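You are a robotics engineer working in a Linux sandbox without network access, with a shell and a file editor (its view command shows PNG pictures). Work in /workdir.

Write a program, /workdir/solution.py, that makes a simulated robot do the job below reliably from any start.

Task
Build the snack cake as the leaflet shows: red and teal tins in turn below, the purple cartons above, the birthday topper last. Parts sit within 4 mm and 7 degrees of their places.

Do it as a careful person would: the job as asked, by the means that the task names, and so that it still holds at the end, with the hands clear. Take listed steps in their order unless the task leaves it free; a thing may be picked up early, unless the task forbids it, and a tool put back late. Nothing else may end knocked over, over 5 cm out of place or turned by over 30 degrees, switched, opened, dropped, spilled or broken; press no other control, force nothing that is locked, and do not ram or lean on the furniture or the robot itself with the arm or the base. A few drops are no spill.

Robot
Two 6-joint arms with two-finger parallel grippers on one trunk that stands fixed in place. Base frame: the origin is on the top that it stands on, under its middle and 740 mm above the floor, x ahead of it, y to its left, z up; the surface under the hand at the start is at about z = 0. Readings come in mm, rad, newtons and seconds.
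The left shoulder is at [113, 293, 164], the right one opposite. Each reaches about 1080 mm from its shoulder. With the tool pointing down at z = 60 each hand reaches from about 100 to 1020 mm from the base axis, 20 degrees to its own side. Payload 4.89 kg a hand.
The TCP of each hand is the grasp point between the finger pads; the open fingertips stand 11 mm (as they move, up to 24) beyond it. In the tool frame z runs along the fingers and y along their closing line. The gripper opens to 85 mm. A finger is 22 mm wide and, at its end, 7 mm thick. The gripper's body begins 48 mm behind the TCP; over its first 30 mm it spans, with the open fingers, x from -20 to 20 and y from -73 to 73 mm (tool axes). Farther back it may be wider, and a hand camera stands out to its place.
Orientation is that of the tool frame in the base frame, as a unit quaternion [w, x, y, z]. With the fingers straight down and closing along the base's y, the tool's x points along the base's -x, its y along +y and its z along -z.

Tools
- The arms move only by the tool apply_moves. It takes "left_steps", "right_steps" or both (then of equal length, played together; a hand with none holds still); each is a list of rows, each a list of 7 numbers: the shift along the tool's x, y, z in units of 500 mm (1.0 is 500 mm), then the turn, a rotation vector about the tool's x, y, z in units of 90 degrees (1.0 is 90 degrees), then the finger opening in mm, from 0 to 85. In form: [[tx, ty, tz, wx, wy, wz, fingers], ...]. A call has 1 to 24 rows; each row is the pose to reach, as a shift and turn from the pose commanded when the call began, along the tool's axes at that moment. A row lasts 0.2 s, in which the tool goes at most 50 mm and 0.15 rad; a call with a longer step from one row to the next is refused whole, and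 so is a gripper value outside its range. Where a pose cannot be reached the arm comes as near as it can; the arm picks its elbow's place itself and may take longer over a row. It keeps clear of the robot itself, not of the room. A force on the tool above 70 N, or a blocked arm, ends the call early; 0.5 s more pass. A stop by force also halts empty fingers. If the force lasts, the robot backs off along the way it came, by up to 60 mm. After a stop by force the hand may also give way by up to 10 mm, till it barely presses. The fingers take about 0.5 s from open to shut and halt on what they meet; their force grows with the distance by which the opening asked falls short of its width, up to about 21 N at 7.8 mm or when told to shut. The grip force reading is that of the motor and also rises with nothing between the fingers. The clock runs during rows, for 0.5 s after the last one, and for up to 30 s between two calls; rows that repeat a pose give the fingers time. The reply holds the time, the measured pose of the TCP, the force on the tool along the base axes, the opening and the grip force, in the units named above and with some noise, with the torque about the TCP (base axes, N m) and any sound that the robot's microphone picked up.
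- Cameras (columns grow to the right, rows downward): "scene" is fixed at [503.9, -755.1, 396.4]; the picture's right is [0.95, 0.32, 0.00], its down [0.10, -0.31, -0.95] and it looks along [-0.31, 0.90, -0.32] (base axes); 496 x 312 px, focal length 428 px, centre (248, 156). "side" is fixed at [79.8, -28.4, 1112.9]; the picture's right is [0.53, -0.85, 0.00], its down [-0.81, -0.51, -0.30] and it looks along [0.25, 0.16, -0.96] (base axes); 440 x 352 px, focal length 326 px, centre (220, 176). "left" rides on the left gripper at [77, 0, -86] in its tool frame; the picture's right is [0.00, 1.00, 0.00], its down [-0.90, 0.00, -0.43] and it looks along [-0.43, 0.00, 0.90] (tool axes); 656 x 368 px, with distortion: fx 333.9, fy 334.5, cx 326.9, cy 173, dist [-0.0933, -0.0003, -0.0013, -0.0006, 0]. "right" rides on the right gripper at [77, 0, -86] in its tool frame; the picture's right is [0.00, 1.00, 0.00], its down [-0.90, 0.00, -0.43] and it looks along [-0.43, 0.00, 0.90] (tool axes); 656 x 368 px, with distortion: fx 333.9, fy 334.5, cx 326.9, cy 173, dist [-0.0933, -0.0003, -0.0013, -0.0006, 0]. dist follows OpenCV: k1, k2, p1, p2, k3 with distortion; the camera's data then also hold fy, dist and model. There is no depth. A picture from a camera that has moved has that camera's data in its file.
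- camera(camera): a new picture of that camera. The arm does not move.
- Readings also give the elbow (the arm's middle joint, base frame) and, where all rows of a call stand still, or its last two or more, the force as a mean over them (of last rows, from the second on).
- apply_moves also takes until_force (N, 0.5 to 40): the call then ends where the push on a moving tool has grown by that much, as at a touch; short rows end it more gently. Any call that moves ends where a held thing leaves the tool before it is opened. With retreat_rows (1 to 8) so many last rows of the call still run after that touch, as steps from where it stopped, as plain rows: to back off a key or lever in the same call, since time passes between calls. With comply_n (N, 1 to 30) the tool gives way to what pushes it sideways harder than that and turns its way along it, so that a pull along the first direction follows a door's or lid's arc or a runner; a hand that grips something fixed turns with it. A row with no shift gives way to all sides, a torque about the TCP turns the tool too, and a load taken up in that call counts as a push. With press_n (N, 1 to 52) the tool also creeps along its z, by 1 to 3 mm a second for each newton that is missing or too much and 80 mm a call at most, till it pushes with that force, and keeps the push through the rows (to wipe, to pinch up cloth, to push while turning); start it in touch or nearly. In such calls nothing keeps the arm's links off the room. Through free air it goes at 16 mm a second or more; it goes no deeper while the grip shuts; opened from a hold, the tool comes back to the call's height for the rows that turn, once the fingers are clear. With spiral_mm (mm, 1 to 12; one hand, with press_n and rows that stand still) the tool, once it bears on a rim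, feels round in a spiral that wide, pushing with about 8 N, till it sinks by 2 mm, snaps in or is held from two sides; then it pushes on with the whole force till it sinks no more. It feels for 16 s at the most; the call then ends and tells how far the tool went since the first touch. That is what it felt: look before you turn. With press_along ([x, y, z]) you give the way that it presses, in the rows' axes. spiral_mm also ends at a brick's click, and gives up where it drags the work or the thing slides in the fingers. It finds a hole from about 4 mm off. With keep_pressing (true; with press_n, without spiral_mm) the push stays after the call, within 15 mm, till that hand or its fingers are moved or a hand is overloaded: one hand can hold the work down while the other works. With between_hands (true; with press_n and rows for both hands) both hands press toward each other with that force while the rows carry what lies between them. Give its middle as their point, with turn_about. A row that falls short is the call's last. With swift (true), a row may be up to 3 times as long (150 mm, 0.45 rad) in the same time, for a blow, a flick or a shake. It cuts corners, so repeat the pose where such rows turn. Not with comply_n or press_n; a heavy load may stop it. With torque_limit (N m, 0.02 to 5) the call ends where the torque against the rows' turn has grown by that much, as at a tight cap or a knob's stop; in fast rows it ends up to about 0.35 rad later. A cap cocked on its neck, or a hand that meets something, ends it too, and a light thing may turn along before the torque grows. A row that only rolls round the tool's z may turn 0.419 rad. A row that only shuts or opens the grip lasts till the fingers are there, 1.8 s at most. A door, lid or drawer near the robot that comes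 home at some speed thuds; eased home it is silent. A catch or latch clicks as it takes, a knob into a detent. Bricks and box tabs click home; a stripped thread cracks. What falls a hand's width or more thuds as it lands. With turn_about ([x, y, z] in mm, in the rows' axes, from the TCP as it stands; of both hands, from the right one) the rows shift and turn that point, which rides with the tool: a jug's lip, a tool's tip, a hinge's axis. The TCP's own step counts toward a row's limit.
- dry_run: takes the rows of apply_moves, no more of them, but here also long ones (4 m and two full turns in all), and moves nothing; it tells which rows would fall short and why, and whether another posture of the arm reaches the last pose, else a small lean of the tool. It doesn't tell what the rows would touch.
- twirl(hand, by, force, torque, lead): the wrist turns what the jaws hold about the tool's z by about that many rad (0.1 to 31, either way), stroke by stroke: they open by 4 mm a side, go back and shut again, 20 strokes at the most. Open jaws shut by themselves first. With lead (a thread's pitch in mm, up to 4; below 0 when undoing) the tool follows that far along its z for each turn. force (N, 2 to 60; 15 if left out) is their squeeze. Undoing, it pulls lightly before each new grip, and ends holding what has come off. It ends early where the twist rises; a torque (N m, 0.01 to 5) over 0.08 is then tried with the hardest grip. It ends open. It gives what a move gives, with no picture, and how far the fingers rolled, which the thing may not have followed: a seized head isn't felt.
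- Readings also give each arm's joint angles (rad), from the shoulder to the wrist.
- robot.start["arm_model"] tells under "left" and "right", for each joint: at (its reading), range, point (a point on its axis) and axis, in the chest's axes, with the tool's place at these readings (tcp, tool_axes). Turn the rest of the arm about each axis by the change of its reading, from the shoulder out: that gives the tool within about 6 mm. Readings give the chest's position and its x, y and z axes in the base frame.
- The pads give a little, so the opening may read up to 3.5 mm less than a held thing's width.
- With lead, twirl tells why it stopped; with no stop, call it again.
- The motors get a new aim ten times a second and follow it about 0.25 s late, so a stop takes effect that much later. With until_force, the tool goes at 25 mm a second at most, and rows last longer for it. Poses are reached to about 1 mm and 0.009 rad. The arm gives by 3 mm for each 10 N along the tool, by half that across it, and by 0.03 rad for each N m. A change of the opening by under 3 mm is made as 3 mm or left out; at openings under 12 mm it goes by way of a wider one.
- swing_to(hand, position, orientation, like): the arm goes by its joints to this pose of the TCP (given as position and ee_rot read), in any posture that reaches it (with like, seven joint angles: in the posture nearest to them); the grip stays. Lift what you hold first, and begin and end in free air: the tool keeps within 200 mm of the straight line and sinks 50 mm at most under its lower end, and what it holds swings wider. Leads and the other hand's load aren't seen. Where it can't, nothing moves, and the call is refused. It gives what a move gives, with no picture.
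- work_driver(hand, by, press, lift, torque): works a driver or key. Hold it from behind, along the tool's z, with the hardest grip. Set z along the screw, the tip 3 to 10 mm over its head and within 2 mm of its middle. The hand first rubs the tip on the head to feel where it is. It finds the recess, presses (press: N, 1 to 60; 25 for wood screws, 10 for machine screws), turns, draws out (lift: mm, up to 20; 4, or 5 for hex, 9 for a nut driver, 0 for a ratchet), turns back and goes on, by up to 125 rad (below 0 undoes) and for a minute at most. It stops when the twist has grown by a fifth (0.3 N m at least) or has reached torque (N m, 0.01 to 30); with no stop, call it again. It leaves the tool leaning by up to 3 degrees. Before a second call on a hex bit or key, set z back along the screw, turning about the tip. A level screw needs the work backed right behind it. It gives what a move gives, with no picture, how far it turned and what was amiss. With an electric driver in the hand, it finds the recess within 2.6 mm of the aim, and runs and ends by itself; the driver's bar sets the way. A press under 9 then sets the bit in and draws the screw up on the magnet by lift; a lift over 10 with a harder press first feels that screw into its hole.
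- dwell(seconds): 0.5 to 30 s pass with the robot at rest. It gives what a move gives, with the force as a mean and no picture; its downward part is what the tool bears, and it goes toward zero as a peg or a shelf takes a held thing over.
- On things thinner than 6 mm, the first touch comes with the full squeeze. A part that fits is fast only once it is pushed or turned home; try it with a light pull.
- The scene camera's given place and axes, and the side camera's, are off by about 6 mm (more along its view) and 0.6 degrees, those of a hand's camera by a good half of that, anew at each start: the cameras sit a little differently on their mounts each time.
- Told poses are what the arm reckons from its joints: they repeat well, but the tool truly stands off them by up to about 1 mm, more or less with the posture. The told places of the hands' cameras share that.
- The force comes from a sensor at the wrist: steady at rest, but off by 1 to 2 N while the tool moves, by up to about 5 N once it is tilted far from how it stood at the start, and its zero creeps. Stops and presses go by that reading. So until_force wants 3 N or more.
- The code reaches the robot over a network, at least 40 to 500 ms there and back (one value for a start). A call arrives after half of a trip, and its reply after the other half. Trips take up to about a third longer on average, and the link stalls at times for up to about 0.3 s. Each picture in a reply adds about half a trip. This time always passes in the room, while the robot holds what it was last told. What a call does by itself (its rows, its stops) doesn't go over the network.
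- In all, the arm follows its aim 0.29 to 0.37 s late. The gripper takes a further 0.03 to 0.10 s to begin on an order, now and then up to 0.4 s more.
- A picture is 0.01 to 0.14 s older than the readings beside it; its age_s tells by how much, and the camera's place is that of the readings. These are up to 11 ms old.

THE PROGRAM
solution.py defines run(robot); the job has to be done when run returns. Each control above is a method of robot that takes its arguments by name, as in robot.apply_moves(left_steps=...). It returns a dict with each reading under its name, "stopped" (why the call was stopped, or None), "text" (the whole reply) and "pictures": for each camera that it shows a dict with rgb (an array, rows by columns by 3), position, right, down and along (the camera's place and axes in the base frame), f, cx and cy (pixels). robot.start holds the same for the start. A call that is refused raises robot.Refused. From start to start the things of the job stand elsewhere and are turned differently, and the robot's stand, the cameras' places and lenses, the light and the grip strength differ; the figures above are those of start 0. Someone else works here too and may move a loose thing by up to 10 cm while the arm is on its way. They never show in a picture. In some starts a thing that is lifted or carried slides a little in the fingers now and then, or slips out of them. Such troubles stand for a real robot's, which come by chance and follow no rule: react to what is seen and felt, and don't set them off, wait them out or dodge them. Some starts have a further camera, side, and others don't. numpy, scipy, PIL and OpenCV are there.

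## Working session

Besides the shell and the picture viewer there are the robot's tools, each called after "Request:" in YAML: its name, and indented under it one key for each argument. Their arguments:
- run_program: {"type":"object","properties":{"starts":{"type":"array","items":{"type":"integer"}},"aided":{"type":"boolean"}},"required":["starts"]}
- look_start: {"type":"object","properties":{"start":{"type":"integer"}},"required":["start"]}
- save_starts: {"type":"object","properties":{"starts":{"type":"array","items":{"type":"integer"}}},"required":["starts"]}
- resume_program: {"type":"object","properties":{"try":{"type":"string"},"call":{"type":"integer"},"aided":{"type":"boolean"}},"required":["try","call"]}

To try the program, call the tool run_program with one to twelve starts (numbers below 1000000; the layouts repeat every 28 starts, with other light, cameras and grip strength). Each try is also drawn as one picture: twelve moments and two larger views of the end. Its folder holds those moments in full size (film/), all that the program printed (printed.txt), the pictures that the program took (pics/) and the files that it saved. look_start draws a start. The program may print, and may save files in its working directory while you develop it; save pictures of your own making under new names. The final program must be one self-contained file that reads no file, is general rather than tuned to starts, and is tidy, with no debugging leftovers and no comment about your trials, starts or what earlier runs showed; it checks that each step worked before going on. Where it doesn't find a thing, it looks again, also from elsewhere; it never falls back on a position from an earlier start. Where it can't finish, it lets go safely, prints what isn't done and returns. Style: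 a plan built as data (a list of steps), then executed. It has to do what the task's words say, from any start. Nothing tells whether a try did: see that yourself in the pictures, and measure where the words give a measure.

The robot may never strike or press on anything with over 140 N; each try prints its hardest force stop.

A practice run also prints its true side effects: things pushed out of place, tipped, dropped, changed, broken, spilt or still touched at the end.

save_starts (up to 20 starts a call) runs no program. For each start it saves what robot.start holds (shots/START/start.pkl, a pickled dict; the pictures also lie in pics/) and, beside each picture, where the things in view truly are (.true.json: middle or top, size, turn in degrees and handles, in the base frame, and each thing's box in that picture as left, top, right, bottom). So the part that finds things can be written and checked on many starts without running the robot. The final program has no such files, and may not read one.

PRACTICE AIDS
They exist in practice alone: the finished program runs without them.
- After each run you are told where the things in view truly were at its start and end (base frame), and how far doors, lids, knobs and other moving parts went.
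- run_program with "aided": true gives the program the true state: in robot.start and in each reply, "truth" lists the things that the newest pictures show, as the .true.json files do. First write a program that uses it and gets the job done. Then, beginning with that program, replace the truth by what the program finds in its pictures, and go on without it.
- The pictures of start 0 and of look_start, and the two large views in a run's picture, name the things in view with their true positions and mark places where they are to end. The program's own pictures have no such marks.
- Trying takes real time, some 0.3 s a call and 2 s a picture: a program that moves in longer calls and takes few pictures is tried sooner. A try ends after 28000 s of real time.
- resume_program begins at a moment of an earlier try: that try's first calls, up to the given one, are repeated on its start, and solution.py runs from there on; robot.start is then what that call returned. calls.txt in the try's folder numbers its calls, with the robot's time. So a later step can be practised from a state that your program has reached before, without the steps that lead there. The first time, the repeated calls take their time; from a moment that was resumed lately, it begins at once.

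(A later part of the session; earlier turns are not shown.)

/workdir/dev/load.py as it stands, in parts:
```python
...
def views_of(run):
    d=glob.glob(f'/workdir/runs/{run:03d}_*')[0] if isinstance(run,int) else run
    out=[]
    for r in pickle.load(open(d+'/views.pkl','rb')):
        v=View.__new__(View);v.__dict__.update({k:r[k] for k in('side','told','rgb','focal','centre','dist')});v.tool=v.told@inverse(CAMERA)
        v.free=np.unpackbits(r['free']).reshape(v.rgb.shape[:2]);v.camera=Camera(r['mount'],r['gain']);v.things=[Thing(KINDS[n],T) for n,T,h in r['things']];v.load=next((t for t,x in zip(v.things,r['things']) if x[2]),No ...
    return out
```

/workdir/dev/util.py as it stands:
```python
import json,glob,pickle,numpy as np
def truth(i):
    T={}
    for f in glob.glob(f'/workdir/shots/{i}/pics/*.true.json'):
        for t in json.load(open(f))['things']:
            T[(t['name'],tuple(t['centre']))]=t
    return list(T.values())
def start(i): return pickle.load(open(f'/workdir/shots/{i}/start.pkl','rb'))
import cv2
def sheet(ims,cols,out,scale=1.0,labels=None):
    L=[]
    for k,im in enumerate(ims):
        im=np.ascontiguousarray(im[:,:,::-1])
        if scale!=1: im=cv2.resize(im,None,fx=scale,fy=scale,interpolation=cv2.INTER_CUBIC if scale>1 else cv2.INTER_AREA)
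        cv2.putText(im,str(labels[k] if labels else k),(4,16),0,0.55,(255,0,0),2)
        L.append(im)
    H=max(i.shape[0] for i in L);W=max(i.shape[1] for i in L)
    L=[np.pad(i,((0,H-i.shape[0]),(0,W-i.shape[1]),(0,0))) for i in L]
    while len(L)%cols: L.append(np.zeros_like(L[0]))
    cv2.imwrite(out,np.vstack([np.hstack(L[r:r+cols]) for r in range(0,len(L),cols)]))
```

```bash
cd /workdir; cat src/90_build.py; cat dev/x_aid.py dev/x_drop.py
```

```text
# ---------------------------------------------------------------- building

GRIPPED = np.array([1, 1, 0.1, 0, 0, 0.05])
IN_SOCKET = np.array([0.8, 0.8, 0.5, 0.003, 0.003, 0.02])
IN_PLACE = np.array([0.7, 0.7, 0.5, 0.015, 0.015, 0.05])
CAKE_SLACK = np.array([3, 3, 1, 0, 0, 0.04])
TOUCH, SEATED, SIDE_REACH, MAX_SETBACKS = 6.0, 3.5, 0.6, 20


def is_seated(seat, at, step):
    """Whether a part at this pose sits in its socket."""
    mouth = pose(step.depth * UP)
    x, y, z = change(seat @ mouth, at @ mouth)[:3]
    turn = wrapped(heading(inverse(seat) @ at), step.kind.period or 1)
    return math.hypot(x, y) < 4.5 and abs(z) < SEATED and lean(at) < 5.5 and abs(turn) < 6


class Builder:
    def __init__(self, robot, plan):
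        self.cell = Cell(robot, [LEAFLET, BOARD] + [step.kind for step in plan])
        self.plan, self.board, self.cake = plan, Thing(BOARD, pose()), self.cell.lost[1]
        self.set_aside, self.doubted, self.prepared = [], [], False

    @property
    def parts(self):
        """What the cake is made of so far, in the board's frame."""
        return [self.board] + [step.part for step in self.plan if step.part]

    def base(self, step):
        return next(part for part in self.parts if part.kind is step.base)

    def seat(self, step):
        """Where a step's part belongs; as far as its play allows, square with the board."""
        base = self.base(step).pose
        return self.cake.pose @ base @ step.seat @ around(0, -np.clip(heading(base), -step.play, step.play))

    def prepare(self):
        cell = self.cell
        cell.survey()
        if cell.lost:
            cell.search()
        for arm in cell.arms:
            cell.calibrate(arm)
        if self.cake.pose[1, 0] > 0:
            self.cake.pose = self.cake.pose @ pose(turn=spin("z", 180))
        self.prepared = True

    # -- choosing

    def first_workable(self, things, seat, rise):
        """The best grasp that brings one of the things to a seat, or None.

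        A thing that a shoulder could get in the way of is preferred.
        """
        shoulder = self.cell.nearest_arm(self.cake.pose[:3, 3]).linkage.shoulder

        def rank(grasp):
            x, y, _ = (grasp.thing.pose[:3, 3] - shoulder) * np.sign(shoulder)
            return grasp.cost - 6 * max(math.atan2(y, x), 0)

        offers = heapq.merge(*(grasps(self.cell.arms, thing, seat) for thing in things), key=rank)
        return next((grasp for grasp in itertools.islice(offers, 16) if self.has_way(grasp, rise)), None)

    def has_way(self, grasp, rise):
        arm, thing = grasp.arm, grasp.thing
        taking, setting = thing.pose @ grasp.tool, grasp.seat @ grasp.tool
        upper = carried(grasp.seat, (thing.kind.holds[0][2] - 8) * UP[None])
        if not in_sight((setting @ CAMERA)[:3, 3], upper, [self.cake]).all():
            return False
        if not arm.other.make_way([taking, shifted(taking, 110 * UP), shifted(setting, 110 * UP), setting]):
            log("noway", thing.kind.name, arm.side, 180 - lean(grasp.tool), "other")
            return False
        trial = copy.copy(arm)
        try:
            trial.span = grasp.width + SPARE_OPENING
            legs = trial.route(arm.aim, taking)
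            trial.span = grasp.width
            trial.load, trial.grip = thing, inverse(grasp.tool)
            legs += trial.route(taking, shifted(setting, rise * UP))
        except Trouble as trouble:
            log("noway", thing.kind.name, arm.side, 180 - lean(grasp.tool), trouble)
            return False
        return arm.rehearse(legs, grasp.width + SPARE_OPENING)

    def free_spots(self, thing):
        """Upright poses on open table, out of the shoulders' way, for putting a thing aside."""
        cell, spots = self.cell, table_grid(30)
        room = nearest(cell.obstacles(thing), spots[:, None] + 20 * UP, np.zeros(1), 200)[:, 0]
        room -= thing.kind.tell.half[0]
        reach = np.array([norm(spots - arm.linkage.shoulder * (1, 1, 0), axis=1) for arm in cell.arms])
        known = [t.pose[1, 3] for t in cell.things + [thing] if t.kind.holds or t is self.cake]
        usable = ((room > 25) & (reach.min(0) > 260) & (spots[:, 0] > 120) & (spots[:, 0] < 520)
                  & (spots[:, 1] > min(*known, -300)) & (spots[:, 1] < max(*known, 300)))
        merit = np.minimum(room, 80) - 0.2 * np.maximum(reach.max(0) - 650, 0) - 0.02 * reach.max(0)
        chosen = []
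        for k in np.flatnonzero(usable)[np.argsort(-merit[usable])]:
            if all(norm(spots[k] - spot) > 90 for spot in [*chosen, thing.pose[:3, 3]]):
                chosen.append(spots[k])
        return [pose(spot) for spot in chosen[:4]]

    def hindrances(self, step):
        """Parts whose moving might open a way to do a step."""
        cell, wanted = self.cell, self.cell.all(step.kind)

        def feasible():
            return any(next(grasps(cell.arms, thing, self.seat(step)), None) for thing in wanted)

        hubs = [thing.pose[:3, 3] for thing in wanted] + [arm.linkage.shoulder for arm in cell.arms]
        others = [thing for thing in cell.things if thing.kind.holds and thing not in wanted]
        others.sort(key=lambda thing: norm(hubs - thing.pose[:3, 3], axis=1).min())
        for thing in () if feasible() else others:
            cell.things.remove(thing)
            helps = feasible()
            cell.things.append(thing)
            if helps:
                yield thing
        yield from wanted

    def stranded(self):
        """Parts that a shoulder could not turn to any more, with the lower storey in its way."""
        if any(step.part for step in self.plan):
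            return []
        storey = assembly([Thing(step.kind, step.seat) for step in self.plan if step.base is BOARD])
        arm = self.cell.nearest_arm(self.cake.pose[:3, 3])
        limit = max(arm.shut_pans([Thing(storey, self.cake.pose)]), default=-9) - SIDE_REACH
        return [thing for thing in self.cell.things if thing.kind.holds and thing.kind is not PILLAR
                and arm.linkage.facing(thing.pose[:3, 3]) < limit]

    def beds(self, thing, spots):
        """Poses on the spots in which a fallen thing could be laid, to be stood up from there."""
        for spot, rest, turn in itertools.product(spots[:2], thing.kind.rests, range(0, 360, 90)):
            bed = spot @ around(0, turn) @ rest
            if any(grasps(self.cell.arms, Thing(thing.kind, bed), spot)):
                yield bed

    def aside(self, things):
        """A grasp that puts one of the things on a free spot, upright if it can; or None."""
        for thing in things:
            if thing.kind is TOPPER or self.set_aside.count(thing) > 3 * (thing.fallen or thing.astray):
                continue
            spots = self.free_spots(thing)
            for seat in itertools.chain(spots, self.beds(thing, spots) if thing.fallen else ()):
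                grasp = self.first_workable([thing], seat, 25)
                if grasp:
                    return grasp
        return None

    def choose(self, steps):
        """A step and a grasp for it; failing that, no step and a grasp that puts a part aside."""
        upset = [thing for thing in self.cell.things if thing.fallen or thing.astray]
        grasp = self.aside(upset + self.stranded())
        if grasp:
            return None, grasp
        shoulder = self.cell.nearest_arm(self.cake.pose[:3, 3]).linkage.shoulder
        steps = sorted(steps, key=lambda step: -norm(self.seat(step)[:3, 3] - shoulder))
        for step in steps:
            grasp = self.first_workable(self.cell.all(step.kind), self.seat(step), step.depth + 8)
            if grasp:
                return step, grasp
        grasp = self.aside(self.hindrances(steps[0]))
        if grasp:
            return None, grasp
        raise Trouble(f"no arm can bring the {steps[0].kind.name} to its place")

    # -- taking

    def reach_for(self, grasp):
        """Looks at a part from close by, and brings the open fingers round it."""
        arm, thing, cell = grasp.arm, grasp.thing, self.cell
        arm.withdraw()
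        arm.fingers(grasp.width + SPARE_OPENING)
        view = cell.vantage(arm, thing, thing.pose @ grasp.tool @ pose(-70 * UP))
        if thing not in cell.review(view, thing.pose[:3, 3]) + cell.lost + self.doubted:
            self.doubted.append(thing)
            cell.lose(thing, view)
        if cell.lost:
            raise Trouble("a part is not where it was")
        legs = arm.route(arm.aim, thing.pose @ grasp.tool)
        arm.follow(legs[:-1])
        if not arm.follow(legs[-1:], 12, until_force=6):
            self.back_off(grasp, "the hand met something on its way down")
        cell.review(arm.look(), thing.pose[:3, 3])
        if thing in cell.lost or norm(change(arm.aim, thing.pose @ grasp.tool)[:3]) > 4:
            raise Trouble("the part is not between the fingers")

    def back_off(self, grasp, reason):
        """Gives up a grasp that failed; the part has to be found anew."""
        arm = grasp.arm
        arm.misses.append(grasp.thing.pose @ grasp.tool)
        arm.fingers(grasp.width + SPARE_OPENING)
        arm.withdraw()
        self.cell.lose(grasp.thing)
        raise Trouble(reason)

    def take(self, grasp):
        arm, thing, cell = grasp.arm, grasp.thing, self.cell
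        self.reach_for(grasp)
        if not arm.close_on(grasp.width, thing.kind.soft):
            self.back_off(grasp, f"the fingers did not close on the {thing.kind.name}")
        view = arm.look()
        across = carried(inverse(view.tool), (thing.pose @ grasp.tool)[:3, 3])[1]
        thing.pose = shifted(thing.pose, -across * view.tool[:3, 1])
        cell.measure(thing, view, GRIPPED, reach=5)
        log("  gripped", thing.pose[:3, 3], heading(thing.pose))
        arm.load, arm.grip, thing.astray = thing, inverse(view.tool) @ thing.pose, False
        arm.portrait = Portrait(view, thing, cell.besides(thing))

    # -- setting down

    def check_cake(self, step, view):
        """Measures where the cake stands, and then the step's base on it."""
        cake, base, before = self.cake, self.base(step), self.cake.pose
        share, count = fit([cake], [view], self.cell.things, CAKE_SLACK)
        log("  cake", (share, count), change(before, cake.pose))
        if count < 40 or share < 0.4:
            cake.pose = before
        if count > 100 and share < 0.25:
            self.cell.lose(cake)
            raise Trouble("the cake has been moved")
        if base.kind is not BOARD:
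            rest = Thing(assembly([part for part in self.parts if part is not base]), cake.pose)
            trial = Thing(base.kind, cake.pose @ base.pose)
            scene = [rest] + [thing for thing in self.cell.things if thing is not cake]
            share, count = fit([trial], [view], scene, IN_SOCKET, reach=5)
            log("  base", (share, count), change(cake.pose @ base.pose, trial.pose))
            if count > 40 and share > 0.5:
                base.pose = inverse(cake.pose) @ trial.pose
                cake.kind = assembly(self.parts)

    def take_aim(self, arm, step, view):
        if not arm.tracked:
            raise Trouble(f"the {step.kind.name} has slipped")
        self.check_cake(step, view)

    def tipped_ways(self, arm, step, seat):
        """Tool poses that bring a tipped load into its seat; the roomiest ways first.

        It dips its lowest corner into the socket, leans it on the wall and rights itself.
        """
        foot, rim, cargo = step.kind.hull[0], step.depth, arm.cargo()
        if foot.round:
            sides = [spin("z", angle)[:, 0] for angle in range(0, 360, 45)]
        else:
            sides = [np.array([x, y, 0]) for x in (-1, 1) for y in (-1, 1)]
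        stages = ((-2.5, rim + 4.5, 1), (-2.5, rim - 1.5, 1), (1.3, rim - 2.5, 1), (1, rim - 4, 0), (0, -1.5, 0))
        ways = [[seat @ pose(side * (foot.half + out) + height * UP,
                             Rotation.from_rotvec(share * step.tip * np.cross(UP, side), True).as_matrix())
                 @ pose(-side * foot.half) @ inverse(arm.grip) for out, height, share in stages]
                for side in sides]
        top = cargo[carried(inverse(arm.grip), cargo)[:, 2] > 30]
        rooms = np.array([arm.room(arm.linkage.joints(way[:3]), cargo=top).min() for way in ways])
        return [ways[k] for k in np.argsort(-rooms)[:max((rooms > 1).sum(), 1)]]

    def lower(self, arm, step, seat, attempt):
        """Brings the load from just above its seat down into it."""
        if step.tip:
            ways = self.tipped_ways(arm, step, seat)
            arm.glide(ways[attempt % len(ways)], 3, until_force=TOUCH)
            return
        seat = shifted(seat, (0, 0, 3, -3)[attempt] * arm.aim[:3, 0] * (1, 1, 0))
        way = [shifted(seat, height * UP) @ inverse(arm.grip) for height in (step.depth + 4, -2.5)]
        arm.glide(way, 3, until_force=TOUCH)
        if (arm.pose @ arm.grip)[2, 3] - seat[2, 3] > SEATED and arm.holds():
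            down = [float(x) for x in arm.aim[:3, :3].T @ -UP]
            stopped = arm.play([arm.aim] * 3, press_n=TOUCH, spiral_mm=4, press_along=down)
            log("  spiral", change(seat, arm.pose @ arm.grip), stopped)

    def insert(self, step, grasp):
        arm, cell, thing = grasp.arm, self.cell, grasp.thing
        turn = around(0, heading(inverse(self.seat(step)) @ grasp.seat))
        if step.kind.period:
            turn = min(alike(step.kind), key=lambda t: abs(wrapped(heading(t) - heading(turn))))

        def tool(offset):
            return self.seat(step) @ turn @ offset @ inverse(arm.grip)

        def is_home():
            arm.look()
            log("  in", change(self.seat(step) @ turn, thing.pose), arm.read("force"))
            return arm.tracked and is_seated(self.seat(step), thing.pose, step)

        for attempt in range(4):
            self.take_aim(arm, step, cell.vantage(arm, self.cake, tool(pose((step.depth + 18) * UP))))
            arm.go(tool(pose((step.depth + 8) * UP)))
            self.take_aim(arm, step, arm.look())
            self.lower(arm, step, self.seat(step) @ turn, attempt)
            if is_home():
                break
            foot = carried(inverse(self.seat(step)), thing.pose[:3, 3])
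            if arm.tracked and foot[2] < step.depth - 3 and norm(foot[:2]) < 4:
                arm.glide([tool(pose(foot[2] * UP)), tool(pose(-1.5 * UP))], 3, until_force=TOUCH)
                if is_home():
                    break
            arm.glide([shifted(arm.aim, (step.depth + 12) * UP)], 8)
        else:
            raise Trouble(f"the {step.kind.name} does not go into its place")
        arm.let_go()
        cell.things.remove(thing)
        self.enter(step, self.seat(step))
        self.inspect(arm, step)

    def enter(self, step, at):
        """Notes that a step's part sits at this pose, or with None that it does not."""
        step.part = None if at is None else Thing(step.kind, inverse(self.cake.pose) @ at)
        self.cake.kind = assembly(self.parts)

    def sits(self, step, view):
        """Whether a view leaves no doubt that a step's part is in its place."""
        rest = Thing(assembly([part for part in self.parts if part is not step.part]), self.cake.pose)
        trial = Thing(step.kind, self.cake.pose @ step.part.pose)
        share, count = fit([trial], [view], [rest, *self.cell.besides(self.cake)], IN_PLACE, reach=5)
        log("  placed", step.kind.name, (share, count), change(self.seat(step), trial.pose))
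        return count < 30 or share > 0.35 and is_seated(self.seat(step), trial.pose, step)

    def inspect(self, arm, step):
        """Checks a part that was just let go, and the others of its stage."""
        doubtful = [other for other in self.plan if other.part and other.stage == step.stage]
        view = self.cell.vantage(arm, Thing(step.kind, self.seat(step)), arm.aim @ pose(-60 * UP))
        for suspect in [other for other in doubtful if not self.sits(other, view)]:
            middle = self.seat(suspect) @ suspect.kind.tell.frame
            if not any(self.sits(suspect, self.cell.close_up(middle[:3, 3])) for _ in range(2)):
                self.cell.lost.append(Thing(suspect.kind, self.seat(suspect)))
                self.enter(suspect, None)
                raise Trouble(f"the {suspect.kind.name} did not stay in its place")

    def put_down(self, arm, seat):
        """Sets the load on the table."""
        thing, cell = arm.load, self.cell
        arm.go(shifted(seat, 25 * UP) @ inverse(arm.grip))
        arm.look()
        arm.glide([shifted(seat, -2 * UP) @ inverse(arm.grip)], 4, until_force=4)
        arm.look()
        log("  down", change(seat, thing.pose))
        arm.let_go()
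        thing.pose = seat
        cell.review(cell.vantage(arm, thing, arm.aim @ pose(-60 * UP)), seat[:3, 3])

    def feel(self, arm):
        """Notes if a load has fallen out of a hand, and opens fingers that have nothing to hold."""
        if arm.load and not arm.holds():
            arm.load.pose = arm.pose @ arm.grip
            self.cell.lose(arm.load)
            arm.let_go()
        elif not arm.load and arm.holds():
            arm.let_go()

    def unload(self, arm):
        """Sets a part that a hand still holds on the table: upright, or else as it is held."""
        held = pose(turn=(arm.pose @ arm.grip)[:3, :3])
        lowest = min(solid.moved(held).skin()[:, 2].min() for solid in arm.load.kind.hull)
        for rest in (around(0, heading(held)), shifted(held, -lowest * UP)):
            seats = [spot @ around(0, turn) @ rest
                     for spot in self.free_spots(arm.load) for turn in (0, 45, -45, 90, -90, 180)]
            tools = [seat @ inverse(arm.grip) for seat in seats]
            costs = strain(arm, tools, arm.gap, None, arm.free_pans()) if seats else [np.inf]
            if min(costs) < np.inf:
                arm.other.make_way([tools[np.argmin(costs)]])
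                return self.put_down(arm, seats[np.argmin(costs)])
        raise Trouble("there is no place to put the part down")

    # -- the whole job

    def open_steps(self):
        todo = [step for step in self.plan if not step.part]
        return [step for step in todo if step.stage == todo[0].stage]

    def recover(self):
        """After a setback: finds what is lost, frees the hands, and notes what fell into place."""
        for arm in self.cell.arms:
            self.feel(arm)
        if self.cell.lost:
            self.cell.search()
        for arm in self.cell.arms:
            if arm.load:
                self.unload(arm)
        for step in self.open_steps():
            for thing in self.cell.all(step.kind):
                if not step.part and is_seated(self.seat(step), thing.pose, step):
                    self.cell.things.remove(thing)
                    self.enter(step, self.seat(step))

    def advance(self):
        """Does the next step, or what has to be done to make it possible."""
        cell = self.cell
        if not self.prepared:
            self.prepare()
        self.recover()
        if not self.open_steps():
            return True
        step, grasp = self.choose(self.open_steps())
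        log("==", grasp.thing.kind.name, bool(step), grasp.arm.side, grasp.cost, 180 - lean(grasp.tool), cell.reading["clock"])
        self.take(grasp)
        if step:
            self.insert(step, grasp)
            self.set_aside.clear()
        else:
            self.put_down(grasp.arm, grasp.seat)
            self.set_aside.append(grasp.thing)
        return bool(step)

    def leave(self, arm):
        """Frees a hand and takes it clear of the work."""
        for _ in range(3):
            try:
                self.feel(arm)
                if arm.load:
                    self.unload(arm)
                return arm.retire()
            except Trouble as trouble:
                print(f"While leaving: {trouble}.")

    def build(self):
        setbacks = 0
        while self.open_steps() and setbacks < MAX_SETBACKS:
            try:
                setbacks += not self.advance()
            except Trouble as trouble:
                log("TROUBLE", trouble)
                print(f"Setback: {trouble}.")
                setbacks += 1
        for arm in self.cell.arms:
            self.leave(arm)
        missing = [step.kind.name for step in self.plan if not step.part]
        print("Not in place: " + ", ".join(missing) + "." if missing else "The cake is built.")
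        log("END", missing, self.cell.reading["clock"])


def run(robot):
    Builder(robot, make_plan()).build()
import pickle, traceback, time
np.set_printoptions(precision=2,suppress=True,linewidth=170)
def log(*a):
    def f(x):
        if isinstance(x,np.ndarray) and x.shape==(6,): return '['+' '.join('%.1f'%v for v in np.r_[x[:3],np.degrees(x[3:])])+']'
        if isinstance(x,tuple): return '/'.join(f(y) for y in x)
        return '%.2f'%x if isinstance(x,float) else str(x)
    LOG.append(' '.join(map(f,a)))
LOG=[];TRUTH={};VIEWS=[]
NAMES={'round cake board':BOARD,'square pillar':PILLAR,'red wafer roll tin':RED_TIN,'teal wafer roll tin':TEAL_TIN,'middle tier':MIDDLE_TIER,'plum drop carton':CARTON,'top tier':TOP_TIER,'birthday topper':TOPPER,'topper holder':HOLDER,'leaflet':LEAFLET}
class Spy:
    def __init__(s,r): s.r=r;s.start=r.start;s.Refused=r.Refused;s.note(r.start)
    def note(s,x):
        for t in x.get('truth') or []:
            if not any(n==t['name'] and norm(np.subtract(c,t['centre']))<15 for n,c in TRUTH): TRUTH[t['name'],tuple(t['centre'])]=t
        return x
    def __getattr__(s,n): return lambda **k:s.note(getattr(s.r,n)(**k))
def _detect(self):
    for t in TRUTH.values():
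        k=NAMES.get(t['name'])
        if k is None: continue
        T=pose((*t['centre'][:2],5 if k is TOPPER else 0),spin('z',t.get('yaw',0)))
        if k is LEAFLET: T=T@pose(turn=spin('z',90))@pose((-96.5,0,0))
        if k is BOARD and T[1,0]>0: T=T@pose(turn=spin('z',180))
        self.things.append(Thing(k,T))
    log('survey',len(TRUTH),self.reading['clock'])
    pickle.dump(list(TRUTH.values()),open('truth.pkl','wb'))
if 'detect' not in vars(Cell): Cell.detect=_detect
_look=Arm.look
def _look2(self):
    v=_look(self);VIEWS.append(dict(side=self.side,tools=[a.pose for a in self.cell.arms],told=v.told,rgb=v.rgb,free=np.packbits(v.free),focal=v.focal,centre=v.centre,dist=v.dist,mount=v.camera.mount,gain=v.camera.gain,things=[(t.kind.name,t.pose,t is self.load) for t in self.cell.things]));LOG.append(f'#{len(VIEWS)-1}');return v
Arm.look=_look2
_run=run
def _alarm(*a): raise KeyboardInterrupt('watchdog')
def run(robot):
    import signal
    try: signal.signal(signal.SIGALRM,_alarm);signal.alarm(9000)
    except Exception as e: LOG.append('no watchdog '+str(e))
    try: _run(Spy(robot))
    except BaseException: LOG.append(traceback.format_exc()[-900:]);print(LOG[-1][-200:])
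    finally:
        open('log.txt','w').write('\n'.join(LOG).replace('\n#',' #')+'\n');pickle.dump(VIEWS,open('views.pkl','wb'))
MAX_SETBACKS=7
_play=Arm.play;_take=Builder.take
DROP={'rows':None,'seen':[],'rng':None}
CHANCE={'pillar':.3,'red tin':.3,'teal tin':.3,'middle tier':.0,'carton':.5,'top tier':.3,'topper':0}
def _take2(self,grasp):
    _take(self,grasp);arm=grasp.arm
    if DROP['rng'] is None: DROP['rng']=np.random.default_rng(int(arm.views[0].rgb.sum()))
    r=DROP['rng'];DROP['rows']=None
    if grasp.thing not in DROP['seen'] and r.random()<CHANCE[grasp.thing.kind.name]:
        legs=arm.route(arm.aim,shifted(grasp.seat@grasp.tool,40*UP));n=sum(norm(change(a,b)[:3]) for l in legs for a,b in zip(l,l[1:]))/24+3*len(legs)
        DROP['rows']=int(r.uniform(2,n-3))
    DROP['seen'].append(grasp.thing)
def _play2(self,poses,**o):
    k=DROP['rows']
    if k is None or not self.load or o: return _play(self,poses,**o)
    if k>=len(poses)-1: DROP['rows']=max(0,k-len(poses));return _play(self,poses,**o)
    DROP['rows']=None;poses=poses[:k+2];rows=self.rows(poses,self.opening)
    for row in rows[self.side+'_steps'][k:]: row[6]=self.gap+4
    self.opening=self.gap+4;self.cell.reading=self.cell.robot.apply_moves(**rows);self.aim=self.pose
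    log('PROBE drop',self.load.kind.name,(self.pose@self.grip)[:3,3].round())
    return 'the held thing left the tool'
Arm.play=_play2;Builder.take=_take2;MAX_SETBACKS=16
```

```bash
cd /workdir; ls runs | tail -20; ls runs/046_start27; cat dev/shm.py dev/shw.py dev/load.py; grep -n "gone\|TROUBLE\|==" runs/046_start27/log.txt | head -60 | cut -c1-200
```

```text
044_start19
044_start2
044_start6
044_start7
044_start8
044_start9
045_start15
046_start11
046_start12
046_start13
046_start15
046_start16
046_start18
046_start2
046_start22
046_start24
046_start26
046_start27
046_start9
047_start16
calls.txt
film
film.png
log.txt
pics
printed.txt
solution.py
views.pkl
from load import *
# usage: shm.py RUN:idx-idx ... ; cropped contact sheet across runs
I=[];N=[]
for a in sys.argv[1:]:
    r,s=a.split(':');V=views_of('/workdir/runs/'+r)
    for b in s.split(','):
        for k in range(int(b.split('-')[0]),int(b.split('-')[-1])+1): I.append(V[k].rgb[:,140:520]);N.append(r.split('start')[1]+':'+str(k))
sheet(I,4,'/tmp/a.png',1,N)
from load import *
# usage: shw.py RUN_start idx... ; contact sheet of hand views
V=views_of('/workdir/runs/'+sys.argv[1]);L=[]
for a in sys.argv[2:]:
    L+=list(range(int(a.split('-')[0]),int(a.split('-')[-1])+1))
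sheet([V[k].rgb for k in L],3 if len(L)>4 else 2,'/tmp/a.png',1 if len(L)<=12 else .66,L)
import glob,pickle,time,sys,os
for _f in sorted(glob.glob('/workdir/src/[0-9]*.py')): exec(compile(open(_f).read(),_f,'exec'))
sys.path.insert(0,'/workdir/dev')
from util import truth,start,sheet
np.set_printoptions(precision=2,suppress=True,linewidth=170)
NAMES={'round cake board':BOARD,'square pillar':PILLAR,'red wafer roll tin':RED_TIN,'teal wafer roll tin':TEAL_TIN,'middle tier':MIDDLE_TIER,'plum drop carton':CARTON,'top tier':TOP_TIER,'birthday topper':TOPPER,'topper holder':HOLDER,'leaflet':LEAFLET}
def things_of(tr):
    out=[]
    for t in tr:
        k=NAMES.get(t['name'])
        if k is None: continue
        T=pose((*t['centre'][:2],5 if k is TOPPER else 0),spin('z',t.get('yaw',0)))
        if k is LEAFLET: T=T@pose(turn=spin('z',90))@pose((-96.5,0,0))
        out.append(Thing(k,T))
    return out
def overlay(v,things,scene,z=3,crop=True):
    im=cv2.resize(v.rgb,None,fx=z,fy=z,interpolation=cv2.INTER_CUBIC);im[cv2.resize(v.free,None,fx=z,fy=z)==0]//=2;Q=[]
    for t in things:
        p,a,ti=v.edges(t,scene)
        if not len(p): continue
        o,f=peaks(v.profiles(p,a,ti,2),2);q=((v.pixels(p)+.5)*z).astype(int);Q.append(q)
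        for x,g in zip(q,f&(abs(o)<1)): cv2.circle(im,x,1,(0,255,0) if g else (255,0,255),-1)
    if crop and Q:
        q=np.vstack(Q);a=np.maximum(q.min(0)-20,0);b=q.max(0)+20;im=im[a[1]:b[1],a[0]:b[0]]
    return im
KINDS={k.name:k for k in list(NAMES.values())+[STAND]};KINDS["unseen"]=STAND;KINDS["cake"]=BOARD
def views_of(run):
    d=glob.glob(f'/workdir/runs/{run:03d}_*')[0] if isinstance(run,int) else run
    out=[]
    for r in pickle.load(open(d+'/views.pkl','rb')):
        v=View.__new__(View);v.__dict__.update({k:r[k] for k in('side','told','rgb','focal','centre','dist')});v.tool=v.told@inverse(CAMERA)
        v.free=np.unpackbits(r['free']).reshape(v.rgb.shape[:2]);v.camera=Camera(r['mount'],r['gain']);v.things=[Thing(KINDS[n],T) for n,T,h in r['things']];v.load=next((t for t,x in zip(v.things,r['things']) if x[2]),None);out.append(v)
    return out
20:== pillar True left 2.81 0.00 101.00 #17
39:== teal tin True left 2.40 0.00 155.40 #24
53:== red tin True left 3.20 0.00 190.20 #31
72:== red tin True right 6.61 0.00 237.30 #38
91:== teal tin True left 2.88 0.00 291.40 #45
116:== teal tin True left 7.10 15.00 335.00 #52
135:== red tin True left 4.18 0.00 376.00 #59
155:== middle tier True right 3.12 0.00 419.90 #66
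157:gone carton [ 500.25 -243.45   -0.02]
158:TROUBLE a part is not where it was #67
159:gone middle tier [ 330.78 -252.5    -0.02]
160:gone top tier [ 496.36 -353.03   -0.05]
164:gone carton [ 315.47 -442.18    0.01]
169:gone carton [ 169.33 -331.71    0.03]
248:gone topper [298.52 237.62   5.14]
328:== middle tier True right 3.12 0.00 541.10 #78
329:gone carton [ 503.44 -240.09   -0.05]
331:TROUBLE a part is not where it was #79
332:gone carton [  90.49 -224.74   -0.01]
333:gone middle tier [ 330.82 -252.3    -0.13]
336:gone topper [298.76 234.96   5.01]
337:gone top tier [ 496.13 -355.42   -0.05]
688:gone topper [296.84 257.35   5.99]
730:TROUBLE can't find the carton or the top tier #94
731:gone middle tier [ 330.03 -250.07    0.  ]
814:gone carton [ 168.12 -324.43    0.01]
815:gone carton [ 503.99 -240.9    -0.01]
816:gone carton [  93.66 -220.39    0.  ]
817:gone carton [ 320.59 -437.66   -0.05]
987:gone carton [ 164.28 -334.56    1.89]
1065:TROUBLE can't find the top tier or the middle tier #109
1066:gone carton [  93.59 -222.59    0.  ]
1067:gone carton [ 172.73 -327.13   -0.02]
1152:gone carton [ 504.17 -241.01   -0.01]
1382:TROUBLE can't find the top tier or the middle tier #124
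1383:gone topper [297.81 238.06   5.01]
1390:gone carton [ 503.67 -240.18   -0.04]
1698:gone carton [  92.63 -221.5    -0.  ]
1850:gone topper [340.25 251.03  15.79]
2001:TROUBLE can't find the top tier or the middle tier or the topper #139
2002:gone carton [ 503.63 -238.68   -0.05]
2011:gone carton [  92.62 -222.31   -0.02]
2164:gone carton [ 318.38 -436.8    -0.01]
2165:gone carton [ 504.49 -240.89   -0.04]
2166:gone topper [298.64 236.27   7.15]
2320:gone carton [ 170.31 -325.08    0.02]
2321:gone carton [  93.56 -221.39    0.01]
2551:TROUBLE can't find the top tier or the middle tier
```

```bash
cd /workdir/dev; python shw.py 046_start27 0-3 66-70 79-81; cat > r.py <<'E'
from load import *
V=views_of('/workdir/runs/046_start27')
for k in (0,1,2,3,4,5,6,7,8,9,10,66,67,68,69): print(k,V[k].side,V[k].camera.gain)
E
python r.py; sed -n 1,22p ../runs/046_start27/log.txt | cut -c1-200; sed -n 150,170p ../runs/046_start27/log.txt | cut -c1-200
```

```text
0 left [1. 1. 1.]
1 left [1. 1. 1.]
2 left [1. 1. 1.]
3 left [1. 1. 1.]
4 left [1. 1. 1.]
5 left [1. 1. 1.]
6 left [1. 1. 1.]
7 left [1. 1. 1.]
8 right [1. 1. 1.]
9 left [0.91 1.   1.17]
10 left [0.91 1.   1.17]
66 right [1. 1. 1.]
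67 right [1. 1. 1.]
68 right [1. 1. 1.]
69 right [1. 1. 1.]
#0 #1 #2 #3 #4 #5 #6 #7 #8
find leaflet 0.7955496 [500.  44.   0.] 0.00
find board 1.89 [374.36  28.34  -0.1 ] 0.00
find middle tier 1.63 [ 326.16 -253.91    0.19] 0.00
find top tier 1.57 [ 492.27 -358.02    0.03] 0.00
find red tin 1.55 [375.63 216.1   -0.  ] 0.00
find teal tin 1.40 [163.67 -20.38  -0.03] 0.00
find red tin 1.51 [304.1  413.74  -0.01] 0.00
find teal tin 1.30 [ 88.39 227.82  -0.07] 0.00
find red tin 1.51 [383.9  394.62  -0.05] 0.00
find teal tin 1.23 [213.1  169.46  -0.04] 0.00
find topper 1.52 [294.83 235.8    4.99] 0.00
find carton 1.53 [ 315.47 -442.18    0.01] 0.00
find carton 1.49 [ 500.25 -243.45   -0.02] 0.00
find carton 1.35 [ 169.33 -331.71    0.03] 0.00
find carton 1.18 [  90.49 -224.74   -0.01] 0.00
find pillar 1.64 [100.82 134.41  -0.02] 0.00 #9 #10 #11 #12
mount left 4 0.96/6535 [0.0 2.1 0.9 -91.7 315.1 -97.4] #13 #14 #15 #16
mount right 4 0.96/7691 [0.2 -0.3 -0.9 -389.6 51.6 160.4]
== pillar True left 2.81 0.00 101.00 #17
  see teal tin 0.92/212 [0.6 -4.0 0.3 0.0 0.0 0.0]
  see teal tin 0.96/78 [4.5 2.4 0.1 0.0 0.0 0.0]
  placed teal tin 0.38/24 [0.2 0.4 0.0 -0.4 0.2 -0.0]
  placed red tin 0.58/36 [-0.2 -0.4 -0.2 0.1 -0.5 -0.0]
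  placed teal tin 0.90/162 [0.4 -0.5 -0.4 0.1 0.0 -0.0]
  placed red tin 0.76/212 [0.2 0.7 0.0 0.2 0.0 -0.0]
  placed teal tin 0.76/212 [-0.2 0.3 -0.2 0.2 0.5 0.0]
== middle tier True right 3.12 0.00 419.90 #66
  see middle tier 1.00/624 [0.7 0.3 -0.3 0.0 0.0 0.1]
gone carton [ 500.25 -243.45   -0.02]
TROUBLE a part is not where it was #67
gone middle tier [ 330.78 -252.5    -0.02]
gone top tier [ 496.36 -353.03   -0.05]
find middle tier 1.00 None None
find top tier 1.00 None None
find carton 1.00 None None #68
gone carton [ 315.47 -442.18    0.01]
find middle tier 1.00 None None
find top tier 1.00 None None
find carton 1.03 [ 320.59 -437.66   -0.05] 0.00
find carton 1.00 None None #69 #70
gone carton [ 169.33 -331.71    0.03]
find middle tier 1.00 None None
```

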